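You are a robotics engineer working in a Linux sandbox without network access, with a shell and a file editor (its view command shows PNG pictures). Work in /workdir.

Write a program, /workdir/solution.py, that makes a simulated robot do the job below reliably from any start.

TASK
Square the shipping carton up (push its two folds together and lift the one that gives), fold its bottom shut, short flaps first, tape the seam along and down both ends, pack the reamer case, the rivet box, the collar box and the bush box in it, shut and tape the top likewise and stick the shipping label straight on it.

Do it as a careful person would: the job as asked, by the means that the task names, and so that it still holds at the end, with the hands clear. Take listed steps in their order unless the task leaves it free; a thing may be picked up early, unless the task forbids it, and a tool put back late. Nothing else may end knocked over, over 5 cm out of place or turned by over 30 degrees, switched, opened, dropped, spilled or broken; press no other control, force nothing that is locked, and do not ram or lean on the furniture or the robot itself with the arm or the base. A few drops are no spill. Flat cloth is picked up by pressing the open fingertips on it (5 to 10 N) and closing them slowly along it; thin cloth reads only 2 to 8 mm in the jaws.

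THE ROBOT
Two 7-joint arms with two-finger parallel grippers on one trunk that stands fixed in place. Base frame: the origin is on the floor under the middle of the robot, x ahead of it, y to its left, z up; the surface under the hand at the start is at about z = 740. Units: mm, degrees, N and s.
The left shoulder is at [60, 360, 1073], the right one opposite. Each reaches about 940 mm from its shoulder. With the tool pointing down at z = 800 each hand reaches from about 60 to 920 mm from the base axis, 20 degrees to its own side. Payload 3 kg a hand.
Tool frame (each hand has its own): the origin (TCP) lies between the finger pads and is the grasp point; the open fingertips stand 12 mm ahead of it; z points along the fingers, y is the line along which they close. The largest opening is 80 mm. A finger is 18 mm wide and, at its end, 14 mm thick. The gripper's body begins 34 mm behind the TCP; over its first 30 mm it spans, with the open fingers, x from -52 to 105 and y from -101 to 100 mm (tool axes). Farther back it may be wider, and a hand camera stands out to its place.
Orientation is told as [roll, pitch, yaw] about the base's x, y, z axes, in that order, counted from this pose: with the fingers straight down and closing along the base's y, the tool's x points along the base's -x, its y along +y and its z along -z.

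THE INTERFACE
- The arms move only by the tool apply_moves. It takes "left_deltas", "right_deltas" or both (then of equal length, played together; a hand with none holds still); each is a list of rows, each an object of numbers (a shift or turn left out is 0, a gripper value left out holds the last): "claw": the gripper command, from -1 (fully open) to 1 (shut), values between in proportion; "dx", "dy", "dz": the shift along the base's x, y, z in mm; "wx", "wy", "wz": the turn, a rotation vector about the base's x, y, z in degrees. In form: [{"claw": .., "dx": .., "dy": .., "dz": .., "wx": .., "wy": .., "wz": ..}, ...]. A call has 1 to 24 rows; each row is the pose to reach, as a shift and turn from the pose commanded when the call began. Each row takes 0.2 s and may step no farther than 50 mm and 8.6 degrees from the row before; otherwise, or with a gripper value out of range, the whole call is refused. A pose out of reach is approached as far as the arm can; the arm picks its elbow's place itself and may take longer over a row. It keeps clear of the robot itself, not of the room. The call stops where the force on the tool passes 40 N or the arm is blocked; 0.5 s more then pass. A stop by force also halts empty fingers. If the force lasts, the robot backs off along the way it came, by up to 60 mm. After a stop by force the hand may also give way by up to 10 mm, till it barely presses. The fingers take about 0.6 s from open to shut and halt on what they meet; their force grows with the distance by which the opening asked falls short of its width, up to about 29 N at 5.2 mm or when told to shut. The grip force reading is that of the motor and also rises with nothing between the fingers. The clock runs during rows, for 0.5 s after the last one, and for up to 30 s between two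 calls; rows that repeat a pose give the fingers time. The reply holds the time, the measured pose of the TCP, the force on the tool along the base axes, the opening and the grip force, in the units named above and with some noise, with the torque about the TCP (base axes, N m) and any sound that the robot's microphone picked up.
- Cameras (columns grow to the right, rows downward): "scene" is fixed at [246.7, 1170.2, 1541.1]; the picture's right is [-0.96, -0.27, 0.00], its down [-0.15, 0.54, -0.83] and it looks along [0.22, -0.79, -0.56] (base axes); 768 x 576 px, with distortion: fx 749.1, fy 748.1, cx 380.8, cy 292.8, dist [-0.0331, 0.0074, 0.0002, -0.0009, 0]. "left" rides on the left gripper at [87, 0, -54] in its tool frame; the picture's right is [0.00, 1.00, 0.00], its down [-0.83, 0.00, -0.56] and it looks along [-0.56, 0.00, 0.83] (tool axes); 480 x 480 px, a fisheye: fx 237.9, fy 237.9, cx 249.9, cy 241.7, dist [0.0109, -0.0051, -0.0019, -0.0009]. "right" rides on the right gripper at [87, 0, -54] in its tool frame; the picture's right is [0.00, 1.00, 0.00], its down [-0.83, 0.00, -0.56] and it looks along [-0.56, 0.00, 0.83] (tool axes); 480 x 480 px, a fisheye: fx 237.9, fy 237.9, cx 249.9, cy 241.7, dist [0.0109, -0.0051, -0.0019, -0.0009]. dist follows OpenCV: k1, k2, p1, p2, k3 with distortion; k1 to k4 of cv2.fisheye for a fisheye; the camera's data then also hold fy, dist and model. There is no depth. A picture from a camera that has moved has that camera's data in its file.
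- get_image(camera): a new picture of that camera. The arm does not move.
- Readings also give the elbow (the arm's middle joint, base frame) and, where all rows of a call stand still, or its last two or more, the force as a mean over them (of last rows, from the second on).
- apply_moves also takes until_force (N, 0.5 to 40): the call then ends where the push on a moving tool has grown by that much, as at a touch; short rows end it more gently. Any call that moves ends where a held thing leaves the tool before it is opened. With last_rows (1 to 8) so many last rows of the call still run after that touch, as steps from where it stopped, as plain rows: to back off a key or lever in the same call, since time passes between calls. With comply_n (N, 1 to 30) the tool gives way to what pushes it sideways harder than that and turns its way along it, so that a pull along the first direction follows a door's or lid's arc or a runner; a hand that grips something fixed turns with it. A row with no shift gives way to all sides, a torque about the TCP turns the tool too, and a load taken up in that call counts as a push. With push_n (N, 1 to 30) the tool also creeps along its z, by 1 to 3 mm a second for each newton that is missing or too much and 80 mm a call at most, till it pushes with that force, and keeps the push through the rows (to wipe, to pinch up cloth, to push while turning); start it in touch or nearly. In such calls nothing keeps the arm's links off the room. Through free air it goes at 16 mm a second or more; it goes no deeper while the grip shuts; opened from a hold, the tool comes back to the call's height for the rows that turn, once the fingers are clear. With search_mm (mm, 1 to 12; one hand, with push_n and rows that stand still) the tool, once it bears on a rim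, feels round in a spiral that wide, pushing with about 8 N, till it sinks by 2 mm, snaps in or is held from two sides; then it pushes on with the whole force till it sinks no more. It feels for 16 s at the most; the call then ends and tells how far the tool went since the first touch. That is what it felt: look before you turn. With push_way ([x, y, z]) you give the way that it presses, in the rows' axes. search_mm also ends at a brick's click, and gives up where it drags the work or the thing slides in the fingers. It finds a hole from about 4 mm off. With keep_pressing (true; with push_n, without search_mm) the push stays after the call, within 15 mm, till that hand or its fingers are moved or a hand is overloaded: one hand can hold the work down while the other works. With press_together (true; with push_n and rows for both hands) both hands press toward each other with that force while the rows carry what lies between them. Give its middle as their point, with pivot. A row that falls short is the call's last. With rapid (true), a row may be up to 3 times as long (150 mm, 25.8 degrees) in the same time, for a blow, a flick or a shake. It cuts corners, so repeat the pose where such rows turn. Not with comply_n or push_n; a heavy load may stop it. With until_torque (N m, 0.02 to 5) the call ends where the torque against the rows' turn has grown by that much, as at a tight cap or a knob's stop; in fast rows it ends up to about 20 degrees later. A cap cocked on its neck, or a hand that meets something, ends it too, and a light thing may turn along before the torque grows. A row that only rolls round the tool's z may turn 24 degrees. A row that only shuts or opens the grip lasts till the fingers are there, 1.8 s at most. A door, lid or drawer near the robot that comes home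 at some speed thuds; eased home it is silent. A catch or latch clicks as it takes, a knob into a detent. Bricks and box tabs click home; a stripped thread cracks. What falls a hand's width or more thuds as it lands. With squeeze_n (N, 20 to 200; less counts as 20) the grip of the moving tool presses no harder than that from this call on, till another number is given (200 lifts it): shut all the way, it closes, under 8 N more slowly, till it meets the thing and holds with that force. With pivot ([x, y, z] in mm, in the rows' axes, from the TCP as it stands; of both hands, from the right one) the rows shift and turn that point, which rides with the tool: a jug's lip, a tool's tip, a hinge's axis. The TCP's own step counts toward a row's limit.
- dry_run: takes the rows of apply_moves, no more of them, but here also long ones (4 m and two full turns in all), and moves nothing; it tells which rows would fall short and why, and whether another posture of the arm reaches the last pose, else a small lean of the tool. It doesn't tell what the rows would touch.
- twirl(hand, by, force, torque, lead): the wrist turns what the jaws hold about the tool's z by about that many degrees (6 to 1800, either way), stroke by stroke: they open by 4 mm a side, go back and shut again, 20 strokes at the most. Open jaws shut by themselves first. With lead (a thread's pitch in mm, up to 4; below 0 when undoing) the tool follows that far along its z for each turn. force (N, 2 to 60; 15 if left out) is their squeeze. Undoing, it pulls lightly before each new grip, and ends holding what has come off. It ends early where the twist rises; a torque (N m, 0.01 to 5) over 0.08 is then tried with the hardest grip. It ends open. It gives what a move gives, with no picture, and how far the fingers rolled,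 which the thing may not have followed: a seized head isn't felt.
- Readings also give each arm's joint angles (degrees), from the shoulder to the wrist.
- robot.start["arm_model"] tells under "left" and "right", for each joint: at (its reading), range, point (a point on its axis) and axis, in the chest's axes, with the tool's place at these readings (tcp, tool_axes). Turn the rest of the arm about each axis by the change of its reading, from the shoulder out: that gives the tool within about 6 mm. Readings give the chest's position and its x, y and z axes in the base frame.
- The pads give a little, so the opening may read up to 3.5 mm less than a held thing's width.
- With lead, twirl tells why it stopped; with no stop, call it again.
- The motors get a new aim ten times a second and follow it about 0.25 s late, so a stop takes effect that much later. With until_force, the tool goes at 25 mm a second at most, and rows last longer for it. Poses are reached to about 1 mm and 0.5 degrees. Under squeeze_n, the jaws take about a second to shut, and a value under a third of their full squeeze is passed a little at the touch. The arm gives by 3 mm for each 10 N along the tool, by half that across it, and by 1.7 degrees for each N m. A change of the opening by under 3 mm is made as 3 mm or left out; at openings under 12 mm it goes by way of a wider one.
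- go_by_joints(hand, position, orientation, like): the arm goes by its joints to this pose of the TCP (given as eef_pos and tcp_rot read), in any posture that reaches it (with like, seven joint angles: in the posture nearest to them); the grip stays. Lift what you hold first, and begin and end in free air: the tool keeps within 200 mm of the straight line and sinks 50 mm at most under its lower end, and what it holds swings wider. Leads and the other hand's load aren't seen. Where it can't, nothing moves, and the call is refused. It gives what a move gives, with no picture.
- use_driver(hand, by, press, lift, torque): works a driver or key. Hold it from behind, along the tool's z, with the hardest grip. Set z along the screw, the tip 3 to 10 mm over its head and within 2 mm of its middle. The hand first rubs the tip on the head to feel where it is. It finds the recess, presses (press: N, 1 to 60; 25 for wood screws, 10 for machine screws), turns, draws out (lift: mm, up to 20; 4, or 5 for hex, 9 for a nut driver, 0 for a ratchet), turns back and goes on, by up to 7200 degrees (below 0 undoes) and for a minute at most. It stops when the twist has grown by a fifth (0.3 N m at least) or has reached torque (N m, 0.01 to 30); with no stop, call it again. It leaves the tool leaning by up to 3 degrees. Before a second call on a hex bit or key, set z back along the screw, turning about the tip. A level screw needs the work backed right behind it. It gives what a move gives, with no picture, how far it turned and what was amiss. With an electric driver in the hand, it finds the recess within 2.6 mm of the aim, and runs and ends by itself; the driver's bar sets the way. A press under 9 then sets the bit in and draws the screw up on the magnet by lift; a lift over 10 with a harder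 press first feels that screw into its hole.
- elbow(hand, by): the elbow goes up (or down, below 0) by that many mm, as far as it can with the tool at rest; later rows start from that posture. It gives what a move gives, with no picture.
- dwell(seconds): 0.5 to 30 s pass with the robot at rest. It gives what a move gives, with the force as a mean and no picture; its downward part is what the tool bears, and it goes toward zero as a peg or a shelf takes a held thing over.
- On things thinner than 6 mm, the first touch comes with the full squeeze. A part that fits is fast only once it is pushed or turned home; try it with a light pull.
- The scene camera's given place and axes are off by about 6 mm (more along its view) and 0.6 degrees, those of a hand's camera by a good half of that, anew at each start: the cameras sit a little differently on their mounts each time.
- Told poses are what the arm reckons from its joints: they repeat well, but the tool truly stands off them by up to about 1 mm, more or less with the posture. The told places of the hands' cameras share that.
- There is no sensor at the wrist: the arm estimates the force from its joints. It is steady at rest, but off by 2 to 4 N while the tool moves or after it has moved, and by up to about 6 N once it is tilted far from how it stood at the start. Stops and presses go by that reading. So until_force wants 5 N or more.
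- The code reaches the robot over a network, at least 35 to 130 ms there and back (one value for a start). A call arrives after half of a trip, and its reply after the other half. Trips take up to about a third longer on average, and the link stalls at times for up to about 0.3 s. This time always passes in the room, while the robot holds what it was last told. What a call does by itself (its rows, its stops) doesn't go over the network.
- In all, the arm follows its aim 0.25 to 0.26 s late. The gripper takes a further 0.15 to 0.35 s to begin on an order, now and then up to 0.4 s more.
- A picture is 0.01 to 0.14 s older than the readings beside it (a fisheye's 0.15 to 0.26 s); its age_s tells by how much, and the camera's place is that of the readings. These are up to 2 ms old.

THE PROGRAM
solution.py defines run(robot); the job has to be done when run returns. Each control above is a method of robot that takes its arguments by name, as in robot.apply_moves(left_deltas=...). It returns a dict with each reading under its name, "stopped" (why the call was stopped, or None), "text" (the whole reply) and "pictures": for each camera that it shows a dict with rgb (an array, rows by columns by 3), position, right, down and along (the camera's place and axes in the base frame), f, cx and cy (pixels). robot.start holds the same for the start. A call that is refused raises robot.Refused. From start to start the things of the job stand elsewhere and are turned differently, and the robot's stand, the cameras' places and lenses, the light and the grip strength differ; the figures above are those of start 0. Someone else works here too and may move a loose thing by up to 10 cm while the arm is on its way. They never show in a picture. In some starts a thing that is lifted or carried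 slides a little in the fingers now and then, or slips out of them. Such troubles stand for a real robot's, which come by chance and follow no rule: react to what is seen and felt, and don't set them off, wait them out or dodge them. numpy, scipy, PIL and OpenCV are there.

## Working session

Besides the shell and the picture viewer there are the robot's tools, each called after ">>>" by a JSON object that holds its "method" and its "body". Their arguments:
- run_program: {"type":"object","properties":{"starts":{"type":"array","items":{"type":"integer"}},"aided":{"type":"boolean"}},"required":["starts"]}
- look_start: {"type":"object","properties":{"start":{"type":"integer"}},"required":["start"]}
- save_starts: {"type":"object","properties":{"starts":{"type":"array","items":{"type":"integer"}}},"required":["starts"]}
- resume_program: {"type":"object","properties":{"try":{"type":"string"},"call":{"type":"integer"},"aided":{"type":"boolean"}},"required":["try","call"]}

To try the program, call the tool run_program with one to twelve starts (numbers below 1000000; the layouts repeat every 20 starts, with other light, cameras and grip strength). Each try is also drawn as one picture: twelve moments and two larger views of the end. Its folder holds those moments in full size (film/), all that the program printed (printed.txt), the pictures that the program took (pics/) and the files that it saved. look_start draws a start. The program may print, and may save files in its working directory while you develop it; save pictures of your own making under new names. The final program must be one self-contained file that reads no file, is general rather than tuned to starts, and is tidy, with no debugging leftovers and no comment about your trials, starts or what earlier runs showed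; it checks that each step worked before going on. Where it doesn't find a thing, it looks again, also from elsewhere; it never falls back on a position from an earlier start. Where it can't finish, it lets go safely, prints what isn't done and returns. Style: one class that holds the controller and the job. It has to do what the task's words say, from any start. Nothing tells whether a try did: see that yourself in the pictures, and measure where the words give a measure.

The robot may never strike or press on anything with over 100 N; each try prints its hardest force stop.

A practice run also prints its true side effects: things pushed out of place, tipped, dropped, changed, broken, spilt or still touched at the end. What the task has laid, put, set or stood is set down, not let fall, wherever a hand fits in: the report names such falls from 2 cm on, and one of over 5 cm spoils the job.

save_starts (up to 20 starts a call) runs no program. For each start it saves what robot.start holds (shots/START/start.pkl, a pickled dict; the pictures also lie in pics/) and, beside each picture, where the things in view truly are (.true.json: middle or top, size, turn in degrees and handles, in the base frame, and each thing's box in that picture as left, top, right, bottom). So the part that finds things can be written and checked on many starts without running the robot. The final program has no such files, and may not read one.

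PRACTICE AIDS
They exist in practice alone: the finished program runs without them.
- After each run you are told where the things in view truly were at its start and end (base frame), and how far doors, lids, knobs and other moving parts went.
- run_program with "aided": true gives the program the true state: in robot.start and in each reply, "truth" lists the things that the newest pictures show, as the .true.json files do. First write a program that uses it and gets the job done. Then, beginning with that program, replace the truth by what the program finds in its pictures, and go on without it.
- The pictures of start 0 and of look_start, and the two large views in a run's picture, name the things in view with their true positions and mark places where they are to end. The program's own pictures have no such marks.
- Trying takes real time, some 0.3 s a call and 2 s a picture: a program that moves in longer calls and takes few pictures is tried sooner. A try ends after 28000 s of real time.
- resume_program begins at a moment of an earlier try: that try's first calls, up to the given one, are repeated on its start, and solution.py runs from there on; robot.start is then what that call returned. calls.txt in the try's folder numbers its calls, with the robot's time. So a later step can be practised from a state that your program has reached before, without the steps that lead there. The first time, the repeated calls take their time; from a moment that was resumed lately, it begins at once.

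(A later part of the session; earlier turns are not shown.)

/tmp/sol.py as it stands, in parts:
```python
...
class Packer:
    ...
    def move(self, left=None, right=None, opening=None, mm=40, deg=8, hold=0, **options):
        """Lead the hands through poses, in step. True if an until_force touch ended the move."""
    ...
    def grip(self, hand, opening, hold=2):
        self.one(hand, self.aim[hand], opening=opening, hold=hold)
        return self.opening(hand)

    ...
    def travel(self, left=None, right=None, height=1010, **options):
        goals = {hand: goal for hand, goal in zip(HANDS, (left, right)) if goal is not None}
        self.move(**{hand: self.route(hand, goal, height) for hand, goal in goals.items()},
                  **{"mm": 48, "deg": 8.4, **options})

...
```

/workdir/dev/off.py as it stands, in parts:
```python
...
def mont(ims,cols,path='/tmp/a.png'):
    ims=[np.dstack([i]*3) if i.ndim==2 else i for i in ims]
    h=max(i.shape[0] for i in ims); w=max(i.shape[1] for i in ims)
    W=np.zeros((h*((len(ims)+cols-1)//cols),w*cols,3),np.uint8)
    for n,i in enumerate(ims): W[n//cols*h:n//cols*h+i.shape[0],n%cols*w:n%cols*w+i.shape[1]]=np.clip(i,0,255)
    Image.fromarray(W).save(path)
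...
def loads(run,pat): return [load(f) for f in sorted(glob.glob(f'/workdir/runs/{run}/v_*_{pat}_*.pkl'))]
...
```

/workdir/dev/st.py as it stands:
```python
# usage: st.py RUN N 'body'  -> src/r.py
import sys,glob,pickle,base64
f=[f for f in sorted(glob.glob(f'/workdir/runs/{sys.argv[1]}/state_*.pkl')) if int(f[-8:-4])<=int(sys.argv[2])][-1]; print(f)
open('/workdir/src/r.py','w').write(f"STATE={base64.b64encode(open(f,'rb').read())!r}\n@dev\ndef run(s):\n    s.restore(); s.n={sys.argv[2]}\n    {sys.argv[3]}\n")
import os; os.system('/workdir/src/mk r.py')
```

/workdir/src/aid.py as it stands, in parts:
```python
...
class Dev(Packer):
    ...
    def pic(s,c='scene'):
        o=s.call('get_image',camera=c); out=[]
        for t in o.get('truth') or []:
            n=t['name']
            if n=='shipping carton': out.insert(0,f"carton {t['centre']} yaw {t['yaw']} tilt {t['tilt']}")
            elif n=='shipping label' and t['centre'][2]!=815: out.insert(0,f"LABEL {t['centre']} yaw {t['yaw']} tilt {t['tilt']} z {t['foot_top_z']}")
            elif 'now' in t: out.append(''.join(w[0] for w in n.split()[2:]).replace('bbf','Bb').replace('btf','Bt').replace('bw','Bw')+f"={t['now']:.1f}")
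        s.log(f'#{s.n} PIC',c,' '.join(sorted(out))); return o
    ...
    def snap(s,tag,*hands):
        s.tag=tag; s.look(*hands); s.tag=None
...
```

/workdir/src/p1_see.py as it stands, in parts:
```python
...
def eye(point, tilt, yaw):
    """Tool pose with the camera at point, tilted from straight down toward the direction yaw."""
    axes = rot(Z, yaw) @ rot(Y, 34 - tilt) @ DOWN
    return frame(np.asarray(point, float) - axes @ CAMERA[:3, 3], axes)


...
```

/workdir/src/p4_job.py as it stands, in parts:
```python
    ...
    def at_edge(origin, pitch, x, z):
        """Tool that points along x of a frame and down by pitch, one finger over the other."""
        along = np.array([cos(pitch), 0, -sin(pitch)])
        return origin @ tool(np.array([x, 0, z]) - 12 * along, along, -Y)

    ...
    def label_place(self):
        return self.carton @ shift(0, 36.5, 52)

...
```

```bash
cd /workdir; grep -B14 -A2 "MISHAP" runs/078_start45/log.txt | cut -c1-230;  grep -B6 -A1 "MISHAP" runs/078_start54/log.txt | cut -c1-330
```

```text
    TAPE 1.0
STEP stow_gun #337
#338 t=747.6 hover_gun R [ 560 -508  958] [  0   0 -13] F[0 1 0] M[-0.16, -0.07, 0.01] o56 Q[-10   4  -7 131   1  44  -4] 
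    SEEN red tape gun [ 470.4 -484.5  769. ] -12.6 fit ([0.71], True) err [-3.6  2.5] 0.4 tilt 0
STEP stick_label #339
#340 t=752.0 stand_by L [ 480  340 1059] [  0   0 -50] F[-2  0  0] M[-0.16, -0.29, -0.08] o80 Q[-110   45  121  140  -40   72  -15] R [ 480 -340 1059] [ 0  0 50] F[0 0 0] M[-0.13, -0.11, -0.02] o56 Q[  4 -21  -1 143   0  59 -47] 
#341 t=756.6 go_by_joints L [ 480  340 1060] [  0   0 -50] F[-2 -1  1] M[0.09, -0.29, -0.15] o80 Q[  1 -21   1 143   1  58 -48] 
#342 t=760.0 take_label R [ 788 -414  954] [0 0 1] F[0 0 1] M[-0.05, -0.14, 0.05] o40 Q[-1 39 -5 78  3 63 -7] 
    SEEN shipping label [ 818.  -412.8  815. ] 0.8 fit [0.62] err [0.  2.2] -0.2 tilt 0
#344 t=763.3 go_by_joints R [ 756 -413  955] [-33   0  91] F[-2  0 -1] M[0.02, -0.46, -0.17] o40 Q[-63  47  62 109 -77  29 -47] 
#345 t=765.4 take_label R [ 756 -413  828] [-33   0  91] F[-1  2  2] M[-0.06, -0.11, -0.24] o40 Q[-54  58  49 103 -96  22 -34] 
#346 t=767.4 take_label R [ 780 -413  828] [-33   0  91] F[-2  1 -1] M[-0.12, -0.22, -0.14] o40 Q[-51  60  49  98 -92  24 -38] 
#347 t=769.4 take_label R [ 780 -413  843] [-33   0  91] F[0 0 0] M[-0.09, -0.14, -0.18] o40 Q[-52  59  50 100 -90  24 -40] 
#348 t=770.7 take_label R [ 780 -414  847] [-33   0  91] F[1 1 3] M[-0.1, -0.39, -0.27] o0g21 Q[-52  59  50 100 -90  24 -39] stopped in row 2 (right hand): the force on the tool passed its limit at 40 N (the readings are from afte
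MISHAP stopped in row 2 (right hand): the force on the tool passed its limit at 40 N (the readings are from after the stop)
#349 PIC scene Bt=89.9 Bw=91.0 LABEL [816.0, -415.0, 844.0] yaw -89.0 tilt 52 z [815.0, 872.0] carton [562.0, 82.0, 792.0] yaw -1.0 tilt 90 ftf=90.0 ltf=89.7 lw=89.0 rtf=89.7 rw=89.0
#352 t=772.2 let_go L [ 480  340 1060] [  0   0 -50] F[-2 -2  2] M[0.0, -0.31, 0.02] o80 Q[  1 -21   1 143   0  58 -48] R [ 779 -414  847] [-33   0  91] F[0 1 3] M[-0.05, -0.42, -0.21] o0g20 Q[-52  58  50 100 -90  24 -39]  stops s
    SEEN rivet box [575.6 226.8 776. ] 78.4 fit [0.95] err [-2.4  0.8] -0.6 tilt 0
#52 t=91.7 pick L [575 227 796] [   5    0 -102] F[ 0 -1  0] M[0.05, -0.04, -0.06] o71 Q[-33  36  42 129 -54  28 -49] 
#53 t=93.7 pick L [575 227 771] [   5    0 -102] F[-1 -1  3] M[0.05, -0.19, 0.08] o71 Q[-30  40  39 127 -59  27 -46] 
#54 t=95.5 pick L [575 227 771] [   5    0 -102] F[ 0 -1  3] M[0.12, -0.09, 0.09] o56g29 Q[-30  40  39 127 -59  27 -46] 
#55 t=96.6 pick L [575 227 816] [   0    0 -102] F[-1 -1 -2] M[0.17, -0.21, -0.12] o56g29 Q[-36  36  48 128 -47  36 -56] 
#56 t=100.2 set_down L [333 304 805] [  0   0 -90] F[-1 -2 -1] M[0.14, 0.03, -0.02] o56g29 Q[ -81   -5  106  174   42    7 -107]  left hand out of reach, approached as far as the arm can: row 8 (row 8: joint 4 at its end (1 is at the shoulder); short by 17.0 mm and 0.0 degrees)
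MISHAP a pose is out of reach
#57 PIC scene fbf=0.0 ftf=0.0 lbf=0.0 ltf=0.0 lw=2.0
```

```bash
cd /workdir/dev; cat off.py | head -40; cat > h8.py <<'E'
from off import *
import sys
V=loads('078_start41','take_label')+loads('078_start41','press_label')[:1]+loads('078_start54','take_label')+loads('078_start54','press_label')[:1]
mont([v.rgb for v in V],3)
E
python3 h8.py; grep -h -A1 "take_label R.* o0" ../runs/07[258]*/log.txt | grep -c .; for f in ../runs/07[258]*/log.txt; do grep -B1 -m1 "take_label R.* o[0-9]g" $f | sed 's/Q\[[^]]*\]//g; s/M\[[^]]*\]//g' | cut -c1-100 | awk '{printf "%s | ", substr($0,index($0,"R ["))}'; echo ${f:8:11}; done
```

```text
import sys,glob,json,pickle,time,os,numpy as np
sys.path.insert(0,'/workdir/dev')
import lay
from PIL import Image
np.set_printoptions(precision=2,suppress=True,linewidth=200)
src=''.join(open(f).read() for f in sorted(glob.glob('/workdir/src/p[1-4]*.py')))
exec(compile(src,'sol','exec'))
def picture(path):
    c=json.load(open(path.replace('.png','.json'))); c['rgb']=np.array(Image.open(path).convert('RGB')); return c
def survey_views(k,mount=None):
    out=[]; wood={}
    for i,f in enumerate(lay.pics(k)):
        h='left' if 'left' in f else 'right'; p=picture(f)
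        v=make_view(p,0 if i<2 else 80); v.hand=h; v.rgb=p['rgb']; out.append(v)
        if h not in wood: wood[h]=wood_colour(v)
        v.colours-=wood[h]; v.kinds=classify(v.colours)
        if mount: v.pose=v.told@mount[h]
    return out
def mont(ims,cols,path='/tmp/a.png'):
    ims=[np.dstack([i]*3) if i.ndim==2 else i for i in ims]
    h=max(i.shape[0] for i in ims); w=max(i.shape[1] for i in ims)
    W=np.zeros((h*((len(ims)+cols-1)//cols),w*cols,3),np.uint8)
    for n,i in enumerate(ims): W[n//cols*h:n//cols*h+i.shape[0],n%cols*w:n%cols*w+i.shape[1]]=np.clip(i,0,255)
    Image.fromarray(W).save(path)
def load(f):
    d=pickle.load(open(f,'rb')); v=make_view(d['picture'],d['opening']); v.pose=v.told@d['mount']; v.colours-=d['wood']; v.kinds=classify(v.colours)
    v.hand=d['hand']; v.rgb=d['picture']['rgb']; v.d=d; v.T={t['name'].replace('shipping carton ',''):t for t in d['truth'] or []}; v.file=f; return v
def loads(run,pat): return [load(f) for f in sorted(glob.glob(f'/workdir/runs/{run}/v_*_{pat}_*.pkl'))]
def tagged(v,im=None):
    im=np.ascontiguousarray(np.clip(v.rgb if im is None else im,0,255).astype(np.uint8)); cv2.putText(im,os.path.basename(v.file)[2:-4],(4,14),0,.5,(255,255,0)); return im
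66
R [ 691 -364  843] [-33   0  83] F[1 0 0]  o40   | R [ 692 -364  846] [-33   0  83] F[1 1 5]  o0g42   | 072_start42
072_start45
R [ 638 -386  843] [-33   0  90] F[-1  0 -3]  o40   stops so far: 1 | R [ 640 -385  846] [-34   0  90] F[2 1 5]  o0g22   stops so far: 1 | 072_start46
072_start47
R [ 694 -294  843] [-33   0  75] F[-1  0  1]  o40   | R [ 694 -294  843] [-33   0  75] F[0 0 1]  o0g37   | 072_start50
R [ 638 -267  843] [-33   0  79] F[-2  0  0]  o40   | R [ 639 -267  846] [-34   0  79] F[ 1 -2  8]  o0g38   | 072_start68
075_start45
R [ 688 -435  844] [-33   0  90] F[1 2 0]  o40   | R [ 690 -434  847] [-34   0  90] F[3 2 6]  o0g32   | 075_start47
R [ 759 -379  843] [-33   0 110] F[ 1 -2 -1]  o40   stops so far: 1, the ha | R [ 759 -379  844] [-33   0 110] F[ 2 -1  1]  o0g27   stops so far: 1, the  | 075_start49
R [ 762 -387  843] [-33   0  99] F[ 3 -1  1]  o40   | R [ 764 -387  848] [-34   0  99] F[ 5 -1  6]  o0g35  stopped in row 1 (right | 075_start51
075_start52
R [ 690 -386  843] [-33   0  90] F[-2  0 -1]  o40   | R [ 692 -386  846] [-34   0  90] F[3 1 6]  o0g30   | 075_start56
R [ 660 -365  843] [-33   0  82] F[ 1 -2 -2]  o40   | R [ 661 -366  847] [-34   0  82] F[ 3 -2  4]  o0g43  stopped in row 2 (right | 075_start59
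R [ 719 -210  844] [-33   0  97] F[ 0  1 -1]  o40   | R [ 718 -210  846] [-33   0  97] F[-3  0  5]  o0g25   | 078_start41
R [ 691 -365  843] [-33   0  83] F[-1  1  1]  o40   | R [ 693 -365  844] [-33   0  83] F[2 1 2]  o0g42   | 078_start42
R [ 780 -413  843] [-33   0  91] F[0 0 0]  o40   | R [ 780 -414  847] [-33   0  91] F[1 1 3]  o0g21  stopped in row 2 (right ha | 078_start45
R [ 758 -380  843] [-33   0 110] F[ 1 -2 -2]  o40   | R [ 758 -380  847] [-33   0 110] F[-2 -4  5]  o0g27   | 078_start49
078_start52
R [ 650 -319  843] [-33   0  65] F[-1 -1  0]  o40   | R [ 650 -319  844] [-33   0  65] F[ 2 -4  3]  o0g29   | 078_start53
R [ 616 -333  843] [-33   0  59] F[ 0  2 -2]  o40   | R [ 617 -334  846] [-34   0  59] F[0 0 8]  o1g29   | 078_start54
```

View /tmp/a.png

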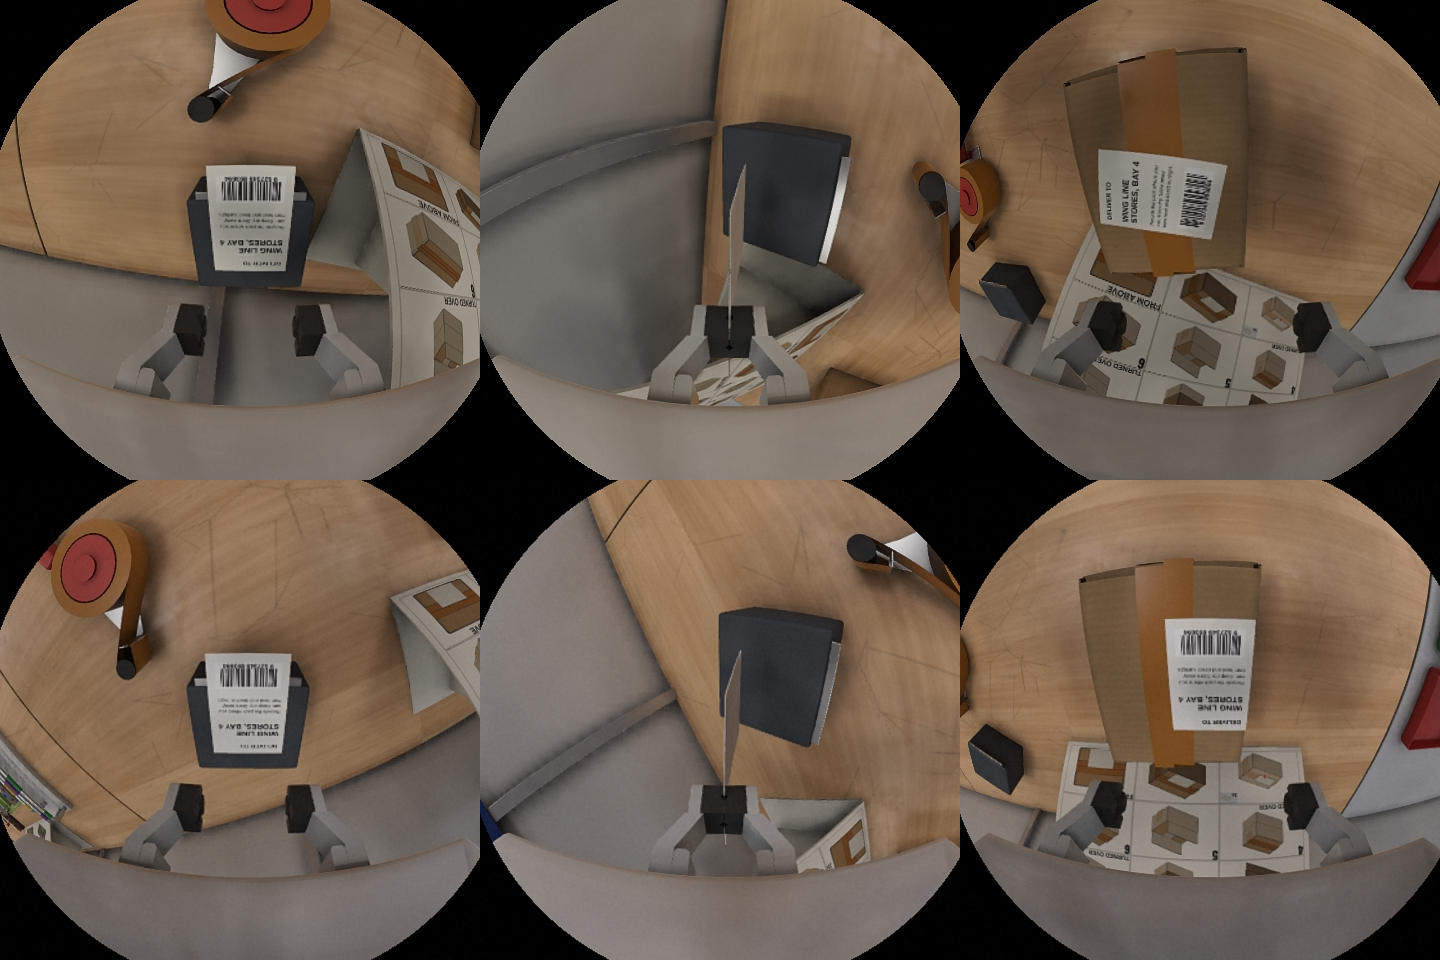

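```bash
cd /workdir; for f in runs/07[258]*/log.txt; do grep -q lay_label $f || continue; echo -n "${f:5:11} "; grep "lay_label\|press_label R" $f | head -9 | sed -n '2,5p;9p' | sed 's/Q\[[^]]*\]//g; s/M\[[^]]*\]//g; s/stop.*//; s/.* R \[[ 0-9]* [ 0-9-]* \([0-9]*\)\] \[[^]]*\]/\1/' | tr '\n' '|' | tr -s ' '; grep "LABEL" $f | tail -1 | sed 's/.*LABEL\(.*\) tilt.*z.*carton\(.*\) tilt.*/\1 \2/'; done; grep "CARTON" runs/078_start41/log.txt | tail -9 | head -4 | cut -c1-150
```

```text
072_start42 879 F[1 0 1] o0g42 |873 F[2 0 2] o0g42 |873 F[1 1 2] o9 |886 F[0 1 1] o9 |858 F[ 1 -1 0] o20 | [553.0, 47.0, 845.0] yaw -88.0  [561.0, 88.0, 792.0] yaw 1.0
072_start46 878 F[ 0 0 -2] o0g22 |876 F[-1 -4 5] o0g22 |876 F[ 0 -2 -1] o9 |886 F[-1 -1 -1] o9 |858 F[-1 0 -2] o20 | [559.0, 39.0, 845.0] yaw -90.0  [557.0, 79.0, 792.0] yaw 0.0
072_start50 879 F[-1 0 1] o0g37 |873 F[-1 0 0] o0g37 |873 F[-2 0 -1] o8 |886 F[-1 -1 0] o8 |857 F[-1 1 1] o20 | [553.0, 103.0, 845.0] yaw -90.0  [560.0, 141.0, 792.0] yaw 0.0
072_start68 880 F[1 2 1] o0g38 |874 F[-1 -1 4] o0g38 |873 F[-2 -1 1] o8 |886 F[-2 0 0] o8 |856 F[ 0 -1 1] o20 | [508.0, 151.0, 845.0] yaw -84.0  [506.0, 189.0, 792.0] yaw 5.0
075_start47 879 F[2 1 1] o0g31 |875 F[ 2 -1 4] o0g30 |875 F[0 2 0] o8 |886 F[0 1 0] o8 |858 F[1 1 3] o20 | [560.0, 39.0, 845.0] yaw -90.0  [560.0, 80.0, 792.0] yaw 0.0
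075_start49 878 F[ 1 -3 0] o0g27 |873 F[ 1 -2 -5] o0g27 |873 F[ 1 -3 -1] o9 |887 F[ 2 -3 -1] o9 |857 F[ 1 -2 0] o20 | [550.0, 38.0, 846.0] yaw -90.0  [554.0, 77.0, 792.0] yaw 0.0
075_start51 879 F[4 0 3] o0g34 |873 F[ 5 -2 2] o0g34 |873 F[ 4 -1 2] o9 |886 F[ 4 -1 1] o9 |857 F[2 0 0] o20 | [556.0, 38.0, 845.0] yaw -90.0  [560.0, 78.0, 792.0] yaw -1.0
075_start56 879 F[0 0 2] o0g31 |875 F[-1 -2 3] o0g31 |874 F[-1 0 1] o9 |886 F[0 1 0] o9 |857 F[-1 0 2] o20 | [561.0, 38.0, 845.0] yaw -91.0  [559.0, 77.0, 792.0] yaw -2.0
075_start59 879 F[ 2 0 -1] o0g42 |874 F[2 0 3] o0g42 |873 F[1 1 0] o9 |887 F[ 1 1 -1] o9 |858 F[ 3 -2 0] o20 | [510.0, 85.0, 845.0] yaw -92.0  [513.0, 124.0, 792.0] yaw -2.0
078_start41 880 F[-1 1 3] o0g25 |878 F[-3 -3 12] o1g25 |881 F[-1 1 1] o9 |886 F[-1 2 0] o9 |866 F[-2 4 4] o21 | [492.0, 150.0, 845.0] yaw 179.0  [459.0, 226.0, 792.0] yaw 12.0
078_start42 879 F[-2 1 1] o0g42 |873 F[2 0 1] o0g42 |873 F[0 0 3] o9 |886 F[1 1 0] o9 |858 F[0 0 0] o20 | [555.0, 47.0, 845.0] yaw -92.0  [562.0, 86.0, 792.0] yaw -3.0
078_start45 879 F[2 0 0] o0g19 |875 F[ 1 -2 6] o0g20 |876 F[0 1 0] o9 |886 F[1 1 0] o9 |858 F[0 1 1] o20 | [561.0, 45.0, 845.0] yaw -92.0  [560.0, 83.0, 792.0] yaw -1.0
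078_start49 879 F[ 1 -3 0] o0g28 |874 F[ 3 -4 2] o0g28 |873 F[ 1 -2 0] o9 |887 F[ 1 -3 0] o9 |857 F[ 0 -2 0] o20 | [555.0, 38.0, 845.0] yaw -90.0  [557.0, 78.0, 792.0] yaw -1.0
078_start53 878 F[-1 -2 0] o0g29 |874 F[-1 -4 0] o0g29 |874 F[-2 -3 0] o9 |886 F[ 0 -2 -1] o9 |857 F[ 0 -2 1] o20 | [497.0, 92.0, 845.0] yaw -91.0  [503.0, 131.0, 792.0] yaw -1.0
078_start54 879 F[ 1 2 -1] o0g29 |877 F[-2 0 7] o0g29 |877 F[-1 3 -1] o9 |886 F[ 0 2 -2] o9 |858 F[ 1 -1 0] o20 | [474.0, 113.0, 845.0] yaw -90.0  [475.0, 150.0, 792.0] yaw -1.0
    CARTON [492.3 157.2] yaw 8.4 moved 3 flaps [-54 -54  -2   0] shear -1 fit 0.46; [492.1 161.6] yaw 8.1 moved 2 flaps [-48 -50  -2   0] shear -1 fit
    CARTON [492.5 160.3] yaw 8.7 moved 1 flaps [-54 -56   0   0] shear -1 fit 0.41; [492.8 163.2] yaw 8.2 moved 2 flaps [-56 -54   0   0] shear -2 fit
    CARTON [492.8 164.3] yaw 8.8 moved 1 flaps [52 52 90 88] shear -1 fit 0.50; err [2.3 0.8] Bb=90 Bt=51 ftf=52 ltf=89 lw=88 rbf=90 rtf=89
    CARTON [493.3 163.6] yaw 8.8 moved 1 flaps [78 88 86 86] shear -1 fit 0.35; err [1.8 0.1] Bt=90 fbf=90 ftf=90 ltf=90 lw=88 rtf=90
```

```bash
cd /workdir/dev; cat > /tmp/body.py <<'E'
def at(pitch,x,z): return s.at_edge(s.label_place(),pitch,x-4,z)
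    s.travel(left=eye(s.carton[:3,3]+(-20,260,130),65,-90),height=1030,hold=1)
    def see(): s.pic('scene'); s.snap('lay','left','right')
    s.travel(right=at(35,-20,110),height=980,hold=2); see()
    s.move(right=[at(35,-17,70),at(38,-27,50)],mm=4,hold=2); see()
    s.move(right=at(45,-35,28),mm=4,hold=2); see()
    s.move(right=at(50,-36,19),mm=4,hold=2); see()
    s.grip('right',8,3); see()
    s.move(right=at(50,-60,32),mm=3); see()
    s.move(right=at(50,-110,100),mm=15); see()
E
python3 st.py 078_start41 355 "$(cat /tmp/body.py)"; grep -n "def eye" -A8 ../src/p1_see.py; grep -n "def locate_label" -A32 ../src/p1_see.py
```

```text
/workdir/runs/078_start41/state_0345.pkl
329:def eye(point, tilt, yaw):
330-    """Tool pose with the camera at point, tilted from straight down toward the direction yaw."""
331-    axes = rot(Z, yaw) @ rot(Y, 34 - tilt) @ DOWN
332-    return frame(np.asarray(point, float) - axes @ CAMERA[:3, 3], axes)
333-
334-
335-def carton_panels(foot, flaps, shear=0.0):
336-    """Corners of the four walls, down to foot, and of their upper flaps, folded in by the given angles."""
337-    walls, leaves = [], []
288:def locate_label(views, window, height=75, feeder=0.3):
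289-    """Pose of the label at a height; on its feeder, x points away from the end that stands out."""
290-    area = widened(window, 110)
291-    white, dark = (chart(views, [kind], [height], area, 1.5) for kind in ("white", "dark"))
292-    terms = [(0.8, white, border(-57, 57, -38, 38, -3)), (-0.8, white, border(-57, 57, -38, 38, 3)),
293-             (feeder, dark, border(-33, 85, -60, 60, -7))]
294-    (x, y, yaw), score = match(terms, window, 0, 80, 5, 8)
295-    return level(x, y, TABLE + height, yaw), score
296-
297-
298-def locate_flat(views, window):
299-    """Pose of the flat carton; the dark slots between its flaps tell which way round it lies."""
300-    area = widened(window, 230)
301-    card, dark = chart(views, ["card"], [7], area, 2.5), chart(views, ["dark"], [10], area, 2.5)
302-    terms = [(0.5 * side, card, border(-180, 180, -126, 126, -side * grown, 25)) for side in (-1, 1) for grown in (4, 12)]
303-    (x, y, yaw), score = match(terms, window, -90, 88, 10, 5, 5)
304-    slots = [(x, y) for x in range(-34, -25, 2) for y in range(-120, 121, 8) if abs(y) > 58]
305-    yaw += 180 * dark(laid(np.array([(x, y, yaw), (x, y, yaw + 180)]), slots)).mean(1).argmax()
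306-    return level(x, y, TABLE, yaw) @ shift(-75, 0, 0), score
307-
308-
309-def locate_leaflet(views, window):
310-    """Middle of the line on which the leaning leaflet stands."""
311-    base, face = (chart(views, ["thing"], [height], widened(window, 260), 3) for height in (0, 40))
312-    along, ends = np.linspace(-200, 200, 21), np.array([-1, 1])
313-    terms = [(0.6, base, [(5, y) for y in along]), (-0.6, base, [(-5, y) for y in along]),
314-             (0.2, face, [(29, y) for y in 204 * ends]), (-0.2, face, [(22, y) for y in 217 * ends]),
315-             (0.2, base, [(6, y) for y in 204 * ends]), (-0.2, base, [(4, y) for y in 217 * ends])]
316-    (x, y, yaw), score = match(terms, window, 0, 24, 6, 2)
317-    return level(x, y, TABLE, yaw), score
318-
319-
320-def table_edges(views, leaflet):
```

>>> {"method": "resume_program", "body": {"try": "078_start41", "call": 355, "aided": true}}

```text
start 41: the program ran to its end; ended at 792 s after 29 calls; force stops 0; side effects: none; picture: runs/079_start41/film.png
truly, at the start (base frame, mm): shipping carton middle [405.0, 57.0, 742.0], turned -107.0 degrees; reamer case middle [430.0, 303.0, 752.0], turned 146.0 degrees; shipping carton inside top [362.0, 70.0, 818.0], turned -107.0 degrees; rivet box middle [280.0, 281.0, 758.0], turned -52.0 degrees; collar box middle [592.0, 346.0, 758.0], turned 5.0 degrees; bush box middle [379.0, 450.0, 757.0], turned -23.0 degrees; shipping label middle [756.0, -206.0, 815.0], turned -83.0 degrees; shipping carton back wall middle [361.0, -87.0, 751.0], turned to 178.0 degrees (shut 90.0, open 0.0); shipping carton back top flap middle [446.0, -113.0, 751.0], turned to 0.0 degrees (shut 90.0, open 0.0); shipping carton back bottom flap middle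 [276.0, -61.0, 751.0], turned to 0.0 degrees (shut 90.0, open 0.0); shipping carton front top flap middle [490.0, 31.0, 742.0], turned to 0.0 degrees (shut 90.0, open 0.0); shipping carton left wall middle [413.0, 85.0, 748.0], turned to 2.0 degrees (shut 90.0, open 0.0); shipping carton left top flap middle [495.0, 61.0, 748.0], turned to 0.0 degrees (shut 90.0, open 0.0); shipping carton right bottom flap middle [271.0, -91.0, 744.0], turned to -0.0 degrees (shut 90.0, open 0.0); shipping carton front bottom flap middle [320.0, 82.0, 742.0], turned to 0.0 degrees (shut 90.0, open 0.0); shipping carton left bottom flap middle [332.0, 110.0, 748.0], turned to 0.0 degrees (shut 90.0, open 0.0)
truly, at the end (base frame, mm): shipping carton middle [478.0, 240.0, 792.0], turned 8.0 degrees; shipping label middle [485.0, 190.0, 845.0], turned -83.0 degrees; shipping carton left top flap middle [423.0, 156.0, 839.0], turned to 89.9 degrees (shut 90.0, open 0.0); shipping carton front top flap middle [483.0, 202.0, 843.0], turned to 90.2 degrees (shut 90.0, open 0.0); shipping carton left wall middle [385.0, 149.0, 792.0], turned to 87.7 degrees (shut 90.0, open 0.0); shipping carton back top flap middle [499.0, 126.0, 843.0], turned to 90.1 degrees (shut 90.0, open 0.0); shipping carton front bottom flap middle [483.0, 202.0, 742.0], turned to 90.0 degrees (shut 90.0, open 0.0); shipping carton right wall middle [597.0, 178.0, 792.0], turned to 87.7 degrees (shut 90.0, open 0.0); shipping carton back wall middle [504.0, 88.0, 792.0], turned to 92.3 degrees (shut 90.0, open 0.0); leaflet middle [745.0, 215.0, 873.0], turned -107.0 degrees
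truly, parts that move: shipping carton back wall turns from 90 (shut) to 0 (open) degrees: 178 at the start, 45.5 to 178 on the way, 92.3 at the end; shipping carton back top flap turns from 90 (shut) to 0 (open) degrees: 0 at the start, -89.6 to 90.3 on the way, 90.1 at the end; shipping carton back bottom flap turns from 90 (shut) to 0 (open) degrees: 0 at the start, -90.6 to 90.3 on the way, 90 at the end; shipping carton front top flap turns from 90 (shut) to 0 (open) degrees: 0 at the start, -88.8 to 90.3 on the way, 90.2 at the end; shipping carton left wall turns from 90 (shut) to 0 (open) degrees: 2 at the start, 2 to 134.5 on the way, 87.7 at the end; shipping carton left top flap turns from 90 (shut) to 0 (open) degrees: 0 at the start, 0 to 99.9 on the way, 89.9 at the end; shipping carton right bottom flap turns from 90 (shut) to 0 (open) degrees: -0 at the start, -0 to 104.1 on the way, 89.7 at the end; shipping carton front bottom flap turns from 90 (shut) to 0 (open) degrees: 0 at the start, -90.2 to 90.3 on the way, 90 at the end
```

```bash
cd /workdir; grep -v "^STEP" runs/079_start41/log.txt | sed 's/Q\[[^]]*\]//g; s/Bt=.*LABEL/LABEL/; s/carton \[.*//' | cut -c1-150; cd dev; cat > h9.py <<'E'
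from off import *
V=loads(sys.argv[1],'lay')
L=[v for v in V if v.hand=='left']; R=[v for v in V if v.hand=='right']
mont([cv2.resize(v.rgb[130:290,150:350],None,fx=2,fy=2,interpolation=cv2.INTER_CUBIC) for v in L]+[v.rgb[80:400,50:450] for v in R[:1]+R[3:]],4)
E
python3 h9.py 079_start41
```

```text
#356 t=773.0 run L [473 322 921] [  0 -31 -90] F[ 0  1 -1] M[0.08, -0.28, -0.06] o80  
#357 t=776.8 run R [455 194 962] [-55   0  99] F[-2  2  0] M[-0.06, -0.14, -0.17] o0g24  
#358 PIC scene Bb=90.0 LABEL [496.0, 190.0, 921.0] yaw -84.0 tilt 47 z [880.0, 962.0] 
#361 t=781.5 run R [448 194 902] [-52   0  99] F[0 2 0] M[-0.04, -0.14, -0.23] o0g25  
#362 PIC scene LABEL [498.0, 190.0, 874.0] yaw -84.0 tilt 30 z [845.0, 903.0] 
#365 t=783.8 run R [441 193 882] [-45   0  99] F[0 1 1] M[0.02, 0.14, -0.04] o0g25  
#366 PIC scene LABEL [493.0, 191.0, 864.0] yaw -84.0 tilt 13 z [845.0, 883.0] 
#369 t=785.6 run R [441 193 876] [-40   0  99] F[-1  1  4] M[0.13, -0.14, -0.07] o0g26  
#370 PIC scene LABEL [492.0, 191.0, 860.0] yaw -83.0 tilt 2 z [845.0, 876.0] 
#373 t=787.5 run R [441 192 874] [-40   0  99] F[0 1 1] M[-0.06, -0.01, 0.03] o9  
#374 PIC scene LABEL [490.0, 190.0, 857.0] yaw -83.0 tilt 0 z [845.0, 870.0] 
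#377 t=790.3 run R [418 188 886] [-40   0  99] F[0 2 0] M[0.08, -0.12, -0.12] o9  
#378 PIC scene LABEL [485.0, 190.0, 845.0] yaw -83.0 tilt 0 z [845.0, 846.0] 
#381 t=792.3 run R [368 181 954] [-40   0  99] F[-1  1  0] M[0.1, -0.15, 0.04] o9  
#382 PIC scene LABEL [485.0, 190.0, 845.0] yaw -83.0 tilt 0 z [845.0, 846.0] 
```

View /tmp/a.png

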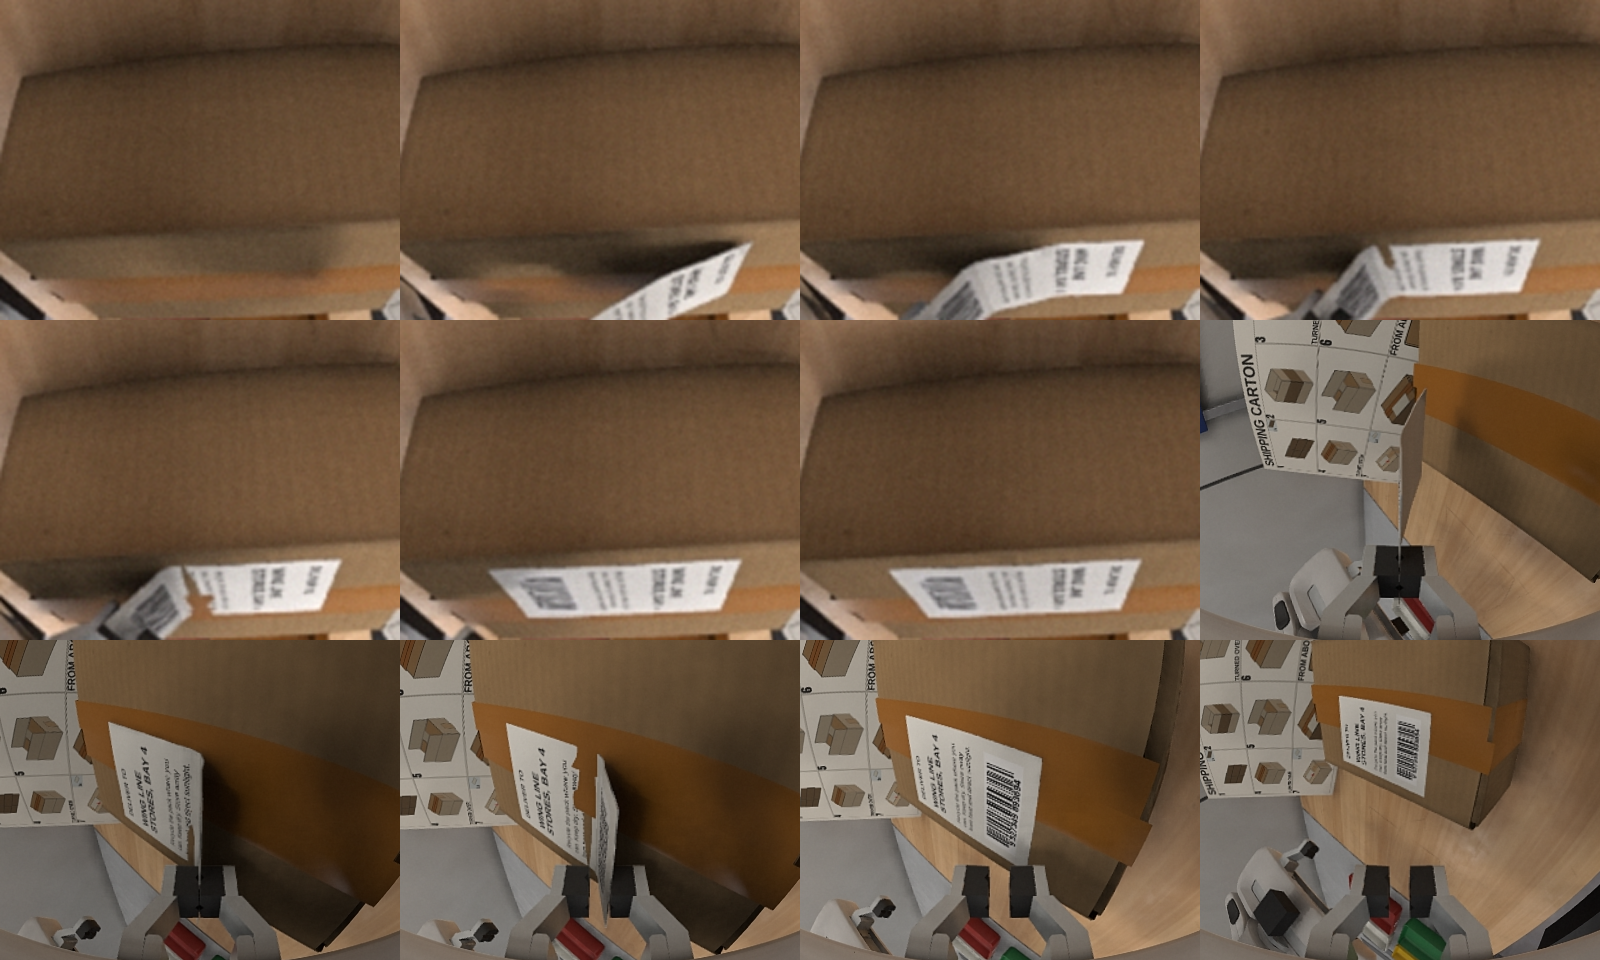

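```bash
cd /workdir/dev; cat > /tmp/body.py <<'E'
def at(pitch,x,z): return s.at_edge(s.label_place(),pitch,x-4,z)
    def see(): s.pic('scene'); s.snap('lay','left','right')
    s.travel(right=at(35,-20,110),height=980,hold=2)
    s.move(right=[at(35,-17,70),at(38,-27,50),at(45,-35,28),at(50,-36,19)],mm=4,hold=2)
    s.travel(left=eye(s.carton[:3,3]+(-20,260,160),62,-90),height=1030,hold=1); see()
    s.grip('right',8,3); see()
    s.move(right=at(50,-60,32),mm=3); see()
    s.move(right=at(50,-110,100),mm=15); see()
E
python3 st.py 078_start41 355 "$(cat /tmp/body.py)"
```

```text
/workdir/runs/078_start41/state_0345.pkl
```

>>> {"method": "resume_program", "body": {"try": "078_start41", "call": 355, "aided": true}}

```text
start 41: the program ran to its end; ended at 791 s after 19 calls; force stops 0; side effects: none; picture: runs/080_start41/film.png
truly, at the start (base frame, mm): shipping carton middle [405.0, 57.0, 742.0], turned -107.0 degrees; reamer case middle [430.0, 303.0, 752.0], turned 146.0 degrees; shipping carton inside top [362.0, 70.0, 818.0], turned -107.0 degrees; rivet box middle [280.0, 281.0, 758.0], turned -52.0 degrees; collar box middle [592.0, 346.0, 758.0], turned 5.0 degrees; bush box middle [379.0, 450.0, 757.0], turned -23.0 degrees; shipping label middle [756.0, -206.0, 815.0], turned -83.0 degrees; shipping carton back wall middle [361.0, -87.0, 751.0], turned to 178.0 degrees (shut 90.0, open 0.0); shipping carton back top flap middle [446.0, -113.0, 751.0], turned to 0.0 degrees (shut 90.0, open 0.0); shipping carton back bottom flap middle [276.0, -61.0, 751.0], turned to 0.0 degrees (shut 90.0, open 0.0); shipping carton front top flap middle [490.0, 31.0, 742.0], turned to 0.0 degrees (shut 90.0, open 0.0); shipping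 carton left wall middle [413.0, 85.0, 748.0], turned to 2.0 degrees (shut 90.0, open 0.0); shipping carton left top flap middle [495.0, 61.0, 748.0], turned to 0.0 degrees (shut 90.0, open 0.0); shipping carton right bottom flap middle [271.0, -91.0, 744.0], turned to -0.0 degrees (shut 90.0, open 0.0); shipping carton front bottom flap middle [320.0, 82.0, 742.0], turned to 0.0 degrees (shut 90.0, open 0.0); shipping carton left bottom flap middle [332.0, 110.0, 748.0], turned to 0.0 degrees (shut 90.0, open 0.0)
truly, at the end (base frame, mm): shipping carton middle [477.0, 240.0, 792.0], turned 8.0 degrees; shipping label middle [487.0, 184.0, 845.0], turned -84.0 degrees; shipping carton left top flap middle [423.0, 156.0, 839.0], turned to 89.9 degrees (shut 90.0, open 0.0); shipping carton front top flap middle [483.0, 202.0, 843.0], turned to 90.2 degrees (shut 90.0, open 0.0); shipping carton left wall middle [385.0, 149.0, 792.0], turned to 87.7 degrees (shut 90.0, open 0.0); shipping carton back top flap middle [499.0, 126.0, 843.0], turned to 90.1 degrees (shut 90.0, open 0.0); shipping carton right top flap middle [559.0, 172.0, 839.0], turned to 89.9 degrees (shut 90.0, open 0.0); shipping carton back wall middle [504.0, 88.0, 792.0], turned to 92.3 degrees (shut 90.0, open 0.0); shipping carton front bottom flap middle [483.0, 202.0, 742.0], turned to 90.0 degrees (shut 90.0, open 0.0); shipping carton right wall middle [597.0, 179.0, 792.0], turned to 87.7 degrees (shut 90.0, open 0.0); leaflet middle [745.0, 215.0, 873.0], turned -106.0 degrees
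truly, parts that move: shipping carton back wall turns from 90 (shut) to 0 (open) degrees: 178 at the start, 92.3 to 178 on the way, 92.3 at the end; shipping carton back top flap turns from 90 (shut) to 0 (open) degrees: 0 at the start, 0 to 90.2 on the way, 90.1 at the end; shipping carton back bottom flap turns from 90 (shut) to 0 (open) degrees: 0 at the start, 0 to 0 on the way, 0 at the end; shipping carton front top flap turns from 90 (shut) to 0 (open) degrees: 0 at the start, 0 to 90.3 on the way, 90.2 at the end; shipping carton left wall turns from 90 (shut) to 0 (open) degrees: 2 at the start, 2 to 87.7 on the way, 87.7 at the end; shipping carton left top flap turns from 90 (shut) to 0 (open) degrees: 0 at the start, 0 to 90 on the way, 89.9 at the end; shipping carton right bottom flap turns from 90 (shut) to 0 (open) degrees: -0 at the start, -0 to -0 on the way, -0 at the end; shipping carton front bottom flap turns from 90 (shut) to 0 (open) degrees: 0 at the start, 0 to 90 on the way, 90 at the end
```

```bash
cd /workdir; grep -v "^STEP" runs/080_start41/log.txt | sed 's/Q\[[^]]*\]//g; s/Bt=.*LABEL/LABEL/; s/carton \[.*//' | cut -c1-150; cd dev; cat > h9.py <<'E'
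from off import *
V=loads(sys.argv[1],'lay')
L=[v for v in V if v.hand=='left']; R=[v for v in V if v.hand=='right']
mont([cv2.resize(v.rgb[190:350,130:330][::-1,::-1],None,fx=2,fy=2,interpolation=cv2.INTER_CUBIC) for v in L[:4]]+[v.rgb[80:400,50:450] for v in R[:4]],4)
E
python3 h9.py 080_start41
```

```text
#356 t=774.0 run R [454 195 962] [-55   0  99] F[-2  2  1] M[-0.08, -0.08, -0.22] o0g25  
#357 t=779.3 run R [441 193 879] [-44   0  99] F[-1  2  1] M[0.03, -0.07, -0.09] o0g24  
#358 t=780.7 run R [441 192 878] [-40  -1  99] F[-2 -3  9] M[0.24, -0.37, -0.12] o0g25  
#359 t=783.2 run L [473 321 946] [  0 -28 -90] F[ 0  2 -2] M[-0.02, -0.28, -0.07] o80  
#360 PIC scene LABEL [494.0, 185.0, 860.0] yaw -85.0 tilt 2 z [845.0, 875.0] 
#363 t=785.6 run R [442 192 877] [-40  -1  98] F[-2  1  1] M[0.02, -0.25, -0.01] o9  
#364 PIC scene LABEL [492.0, 185.0, 858.0] yaw -84.0 tilt 0 z [845.0, 871.0] 
#367 t=788.4 run R [417 189 886] [-40   0  99] F[1 1 0] M[-0.02, -0.25, -0.04] o9  
#368 PIC scene LABEL [487.0, 184.0, 845.0] yaw -84.0 tilt 0 z [845.0, 845.0] 
#371 t=790.4 run R [368 181 955] [-40   0  99] F[-1  2  0] M[-0.05, -0.15, -0.21] o9  
#372 PIC scene LABEL [487.0, 184.0, 845.0] yaw -84.0 tilt 0 z [845.0, 845.0] 
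```

View /tmp/a.png

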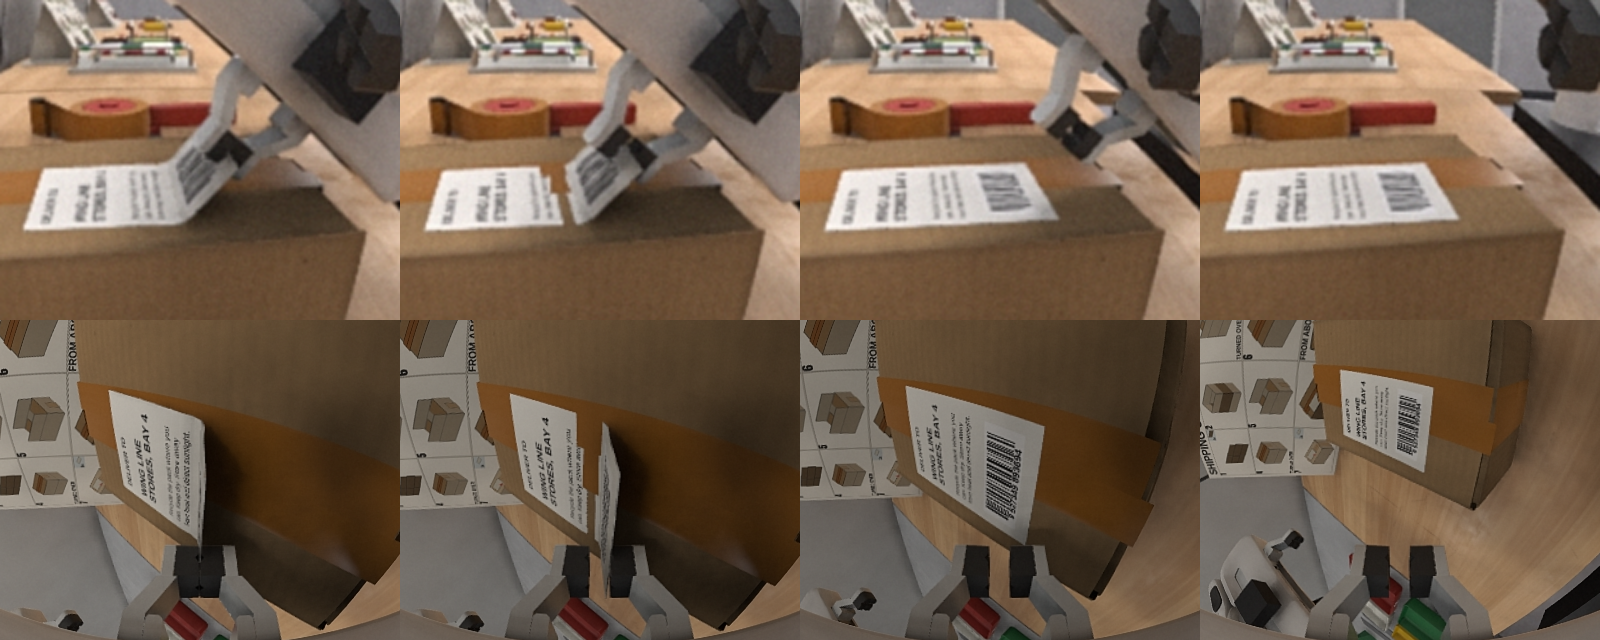

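```bash
cd /workdir/dev; cat > /tmp/body.py <<'E'
def at(pitch,x,z): return s.at_edge(s.label_place(),pitch,x-4,z)
    def see(): s.pic('scene'); s.snap('lay','left','right')
    s.travel(left=eye(s.carton[:3,3]+(-20,260,160),62,-90),height=1030,hold=1)
    s.travel(right=at(35,-20,110),height=980,hold=2)
    s.move(right=[at(35,-17,70),at(38,-27,50),at(45,-35,28)],mm=4,hold=2); see()
    s.move(right=[at(38,-25,55)],mm=4,hold=2); see()
    s.move(right=[at(35,-17,75)],mm=4,hold=2); see()
    s.move(right=[at(35,-10,100)],mm=4,hold=2); see()
E
python3 st.py 078_start41 355 "$(cat /tmp/body.py)"
```

```text
/workdir/runs/078_start41/state_0345.pkl
```

>>> {"method": "resume_program", "body": {"try": "078_start41", "call": 355, "aided": true}}

```text
start 41: the program ran to its end; ended at 791 s after 19 calls; force stops 0; side effects: stores label is still touched; picture: runs/081_start41/film.png
truly, at the start (base frame, mm): shipping carton middle [405.0, 57.0, 742.0], turned -107.0 degrees; reamer case middle [430.0, 303.0, 752.0], turned 146.0 degrees; shipping carton inside top [362.0, 70.0, 818.0], turned -107.0 degrees; rivet box middle [280.0, 281.0, 758.0], turned -52.0 degrees; collar box middle [592.0, 346.0, 758.0], turned 5.0 degrees; bush box middle [379.0, 450.0, 757.0], turned -23.0 degrees; shipping label middle [756.0, -206.0, 815.0], turned -83.0 degrees; shipping carton back wall middle [361.0, -87.0, 751.0], turned to 178.0 degrees (shut 90.0, open 0.0); shipping carton back top flap middle [446.0, -113.0, 751.0], turned to 0.0 degrees (shut 90.0, open 0.0); shipping carton back bottom flap middle [276.0, -61.0, 751.0], turned to 0.0 degrees (shut 90.0, open 0.0); shipping carton front top flap middle [490.0, 31.0, 742.0], turned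 to 0.0 degrees (shut 90.0, open 0.0); shipping carton left wall middle [413.0, 85.0, 748.0], turned to 2.0 degrees (shut 90.0, open 0.0); shipping carton left top flap middle [495.0, 61.0, 748.0], turned to 0.0 degrees (shut 90.0, open 0.0); shipping carton right bottom flap middle [271.0, -91.0, 744.0], turned to -0.0 degrees (shut 90.0, open 0.0); shipping carton front bottom flap middle [320.0, 82.0, 742.0], turned to 0.0 degrees (shut 90.0, open 0.0); shipping carton left bottom flap middle [332.0, 110.0, 748.0], turned to 0.0 degrees (shut 90.0, open 0.0)
truly, at the end (base frame, mm): shipping carton middle [478.0, 239.0, 792.0], turned 8.0 degrees; shipping label middle [508.0, 182.0, 911.0], turned -89.0 degrees; shipping carton front top flap middle [483.0, 202.0, 843.0], turned to 90.3 degrees (shut 90.0, open 0.0); shipping carton left top flap middle [423.0, 156.0, 839.0], turned to 89.9 degrees (shut 90.0, open 0.0); shipping carton back top flap middle [499.0, 126.0, 843.0], turned to 90.1 degrees (shut 90.0, open 0.0); shipping carton right top flap middle [559.0, 172.0, 839.0], turned to 89.9 degrees (shut 90.0, open 0.0); shipping carton left wall middle [385.0, 149.0, 792.0], turned to 87.7 degrees (shut 90.0, open 0.0); shipping carton back wall middle [504.0, 88.0, 792.0], turned to 92.3 degrees (shut 90.0, open 0.0); shipping carton right wall middle [597.0, 178.0, 792.0], turned to 87.7 degrees (shut 90.0, open 0.0); shipping carton front bottom flap middle [483.0, 202.0, 742.0], turned to 90.0 degrees (shut 90.0, open 0.0); leaflet middle [743.0, 208.0, 873.0], turned -107.0 degrees
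truly, parts that move: shipping carton back wall turns from 90 (shut) to 0 (open) degrees: 178 at the start, 92.3 to 178 on the way, 92.3 at the end; shipping carton back top flap turns from 90 (shut) to 0 (open) degrees: 0 at the start, 0 to 90.2 on the way, 90.1 at the end; shipping carton back bottom flap turns from 90 (shut) to 0 (open) degrees: 0 at the start, 0 to 0 on the way, 0 at the end; shipping carton front top flap turns from 90 (shut) to 0 (open) degrees: 0 at the start, 0 to 90.3 on the way, 90.3 at the end; shipping carton left wall turns from 90 (shut) to 0 (open) degrees: 2 at the start, 2 to 87.7 on the way, 87.7 at the end; shipping carton left top flap turns from 90 (shut) to 0 (open) degrees: 0 at the start, 0 to 90 on the way, 89.9 at the end; shipping carton right bottom flap turns from 90 (shut) to 0 (open) degrees: -0 at the start, -0 to -0 on the way, -0 at the end; shipping carton front bottom flap turns from 90 (shut) to 0 (open) degrees: 0 at the start, 0 to 90 on the way, 90 at the end
```

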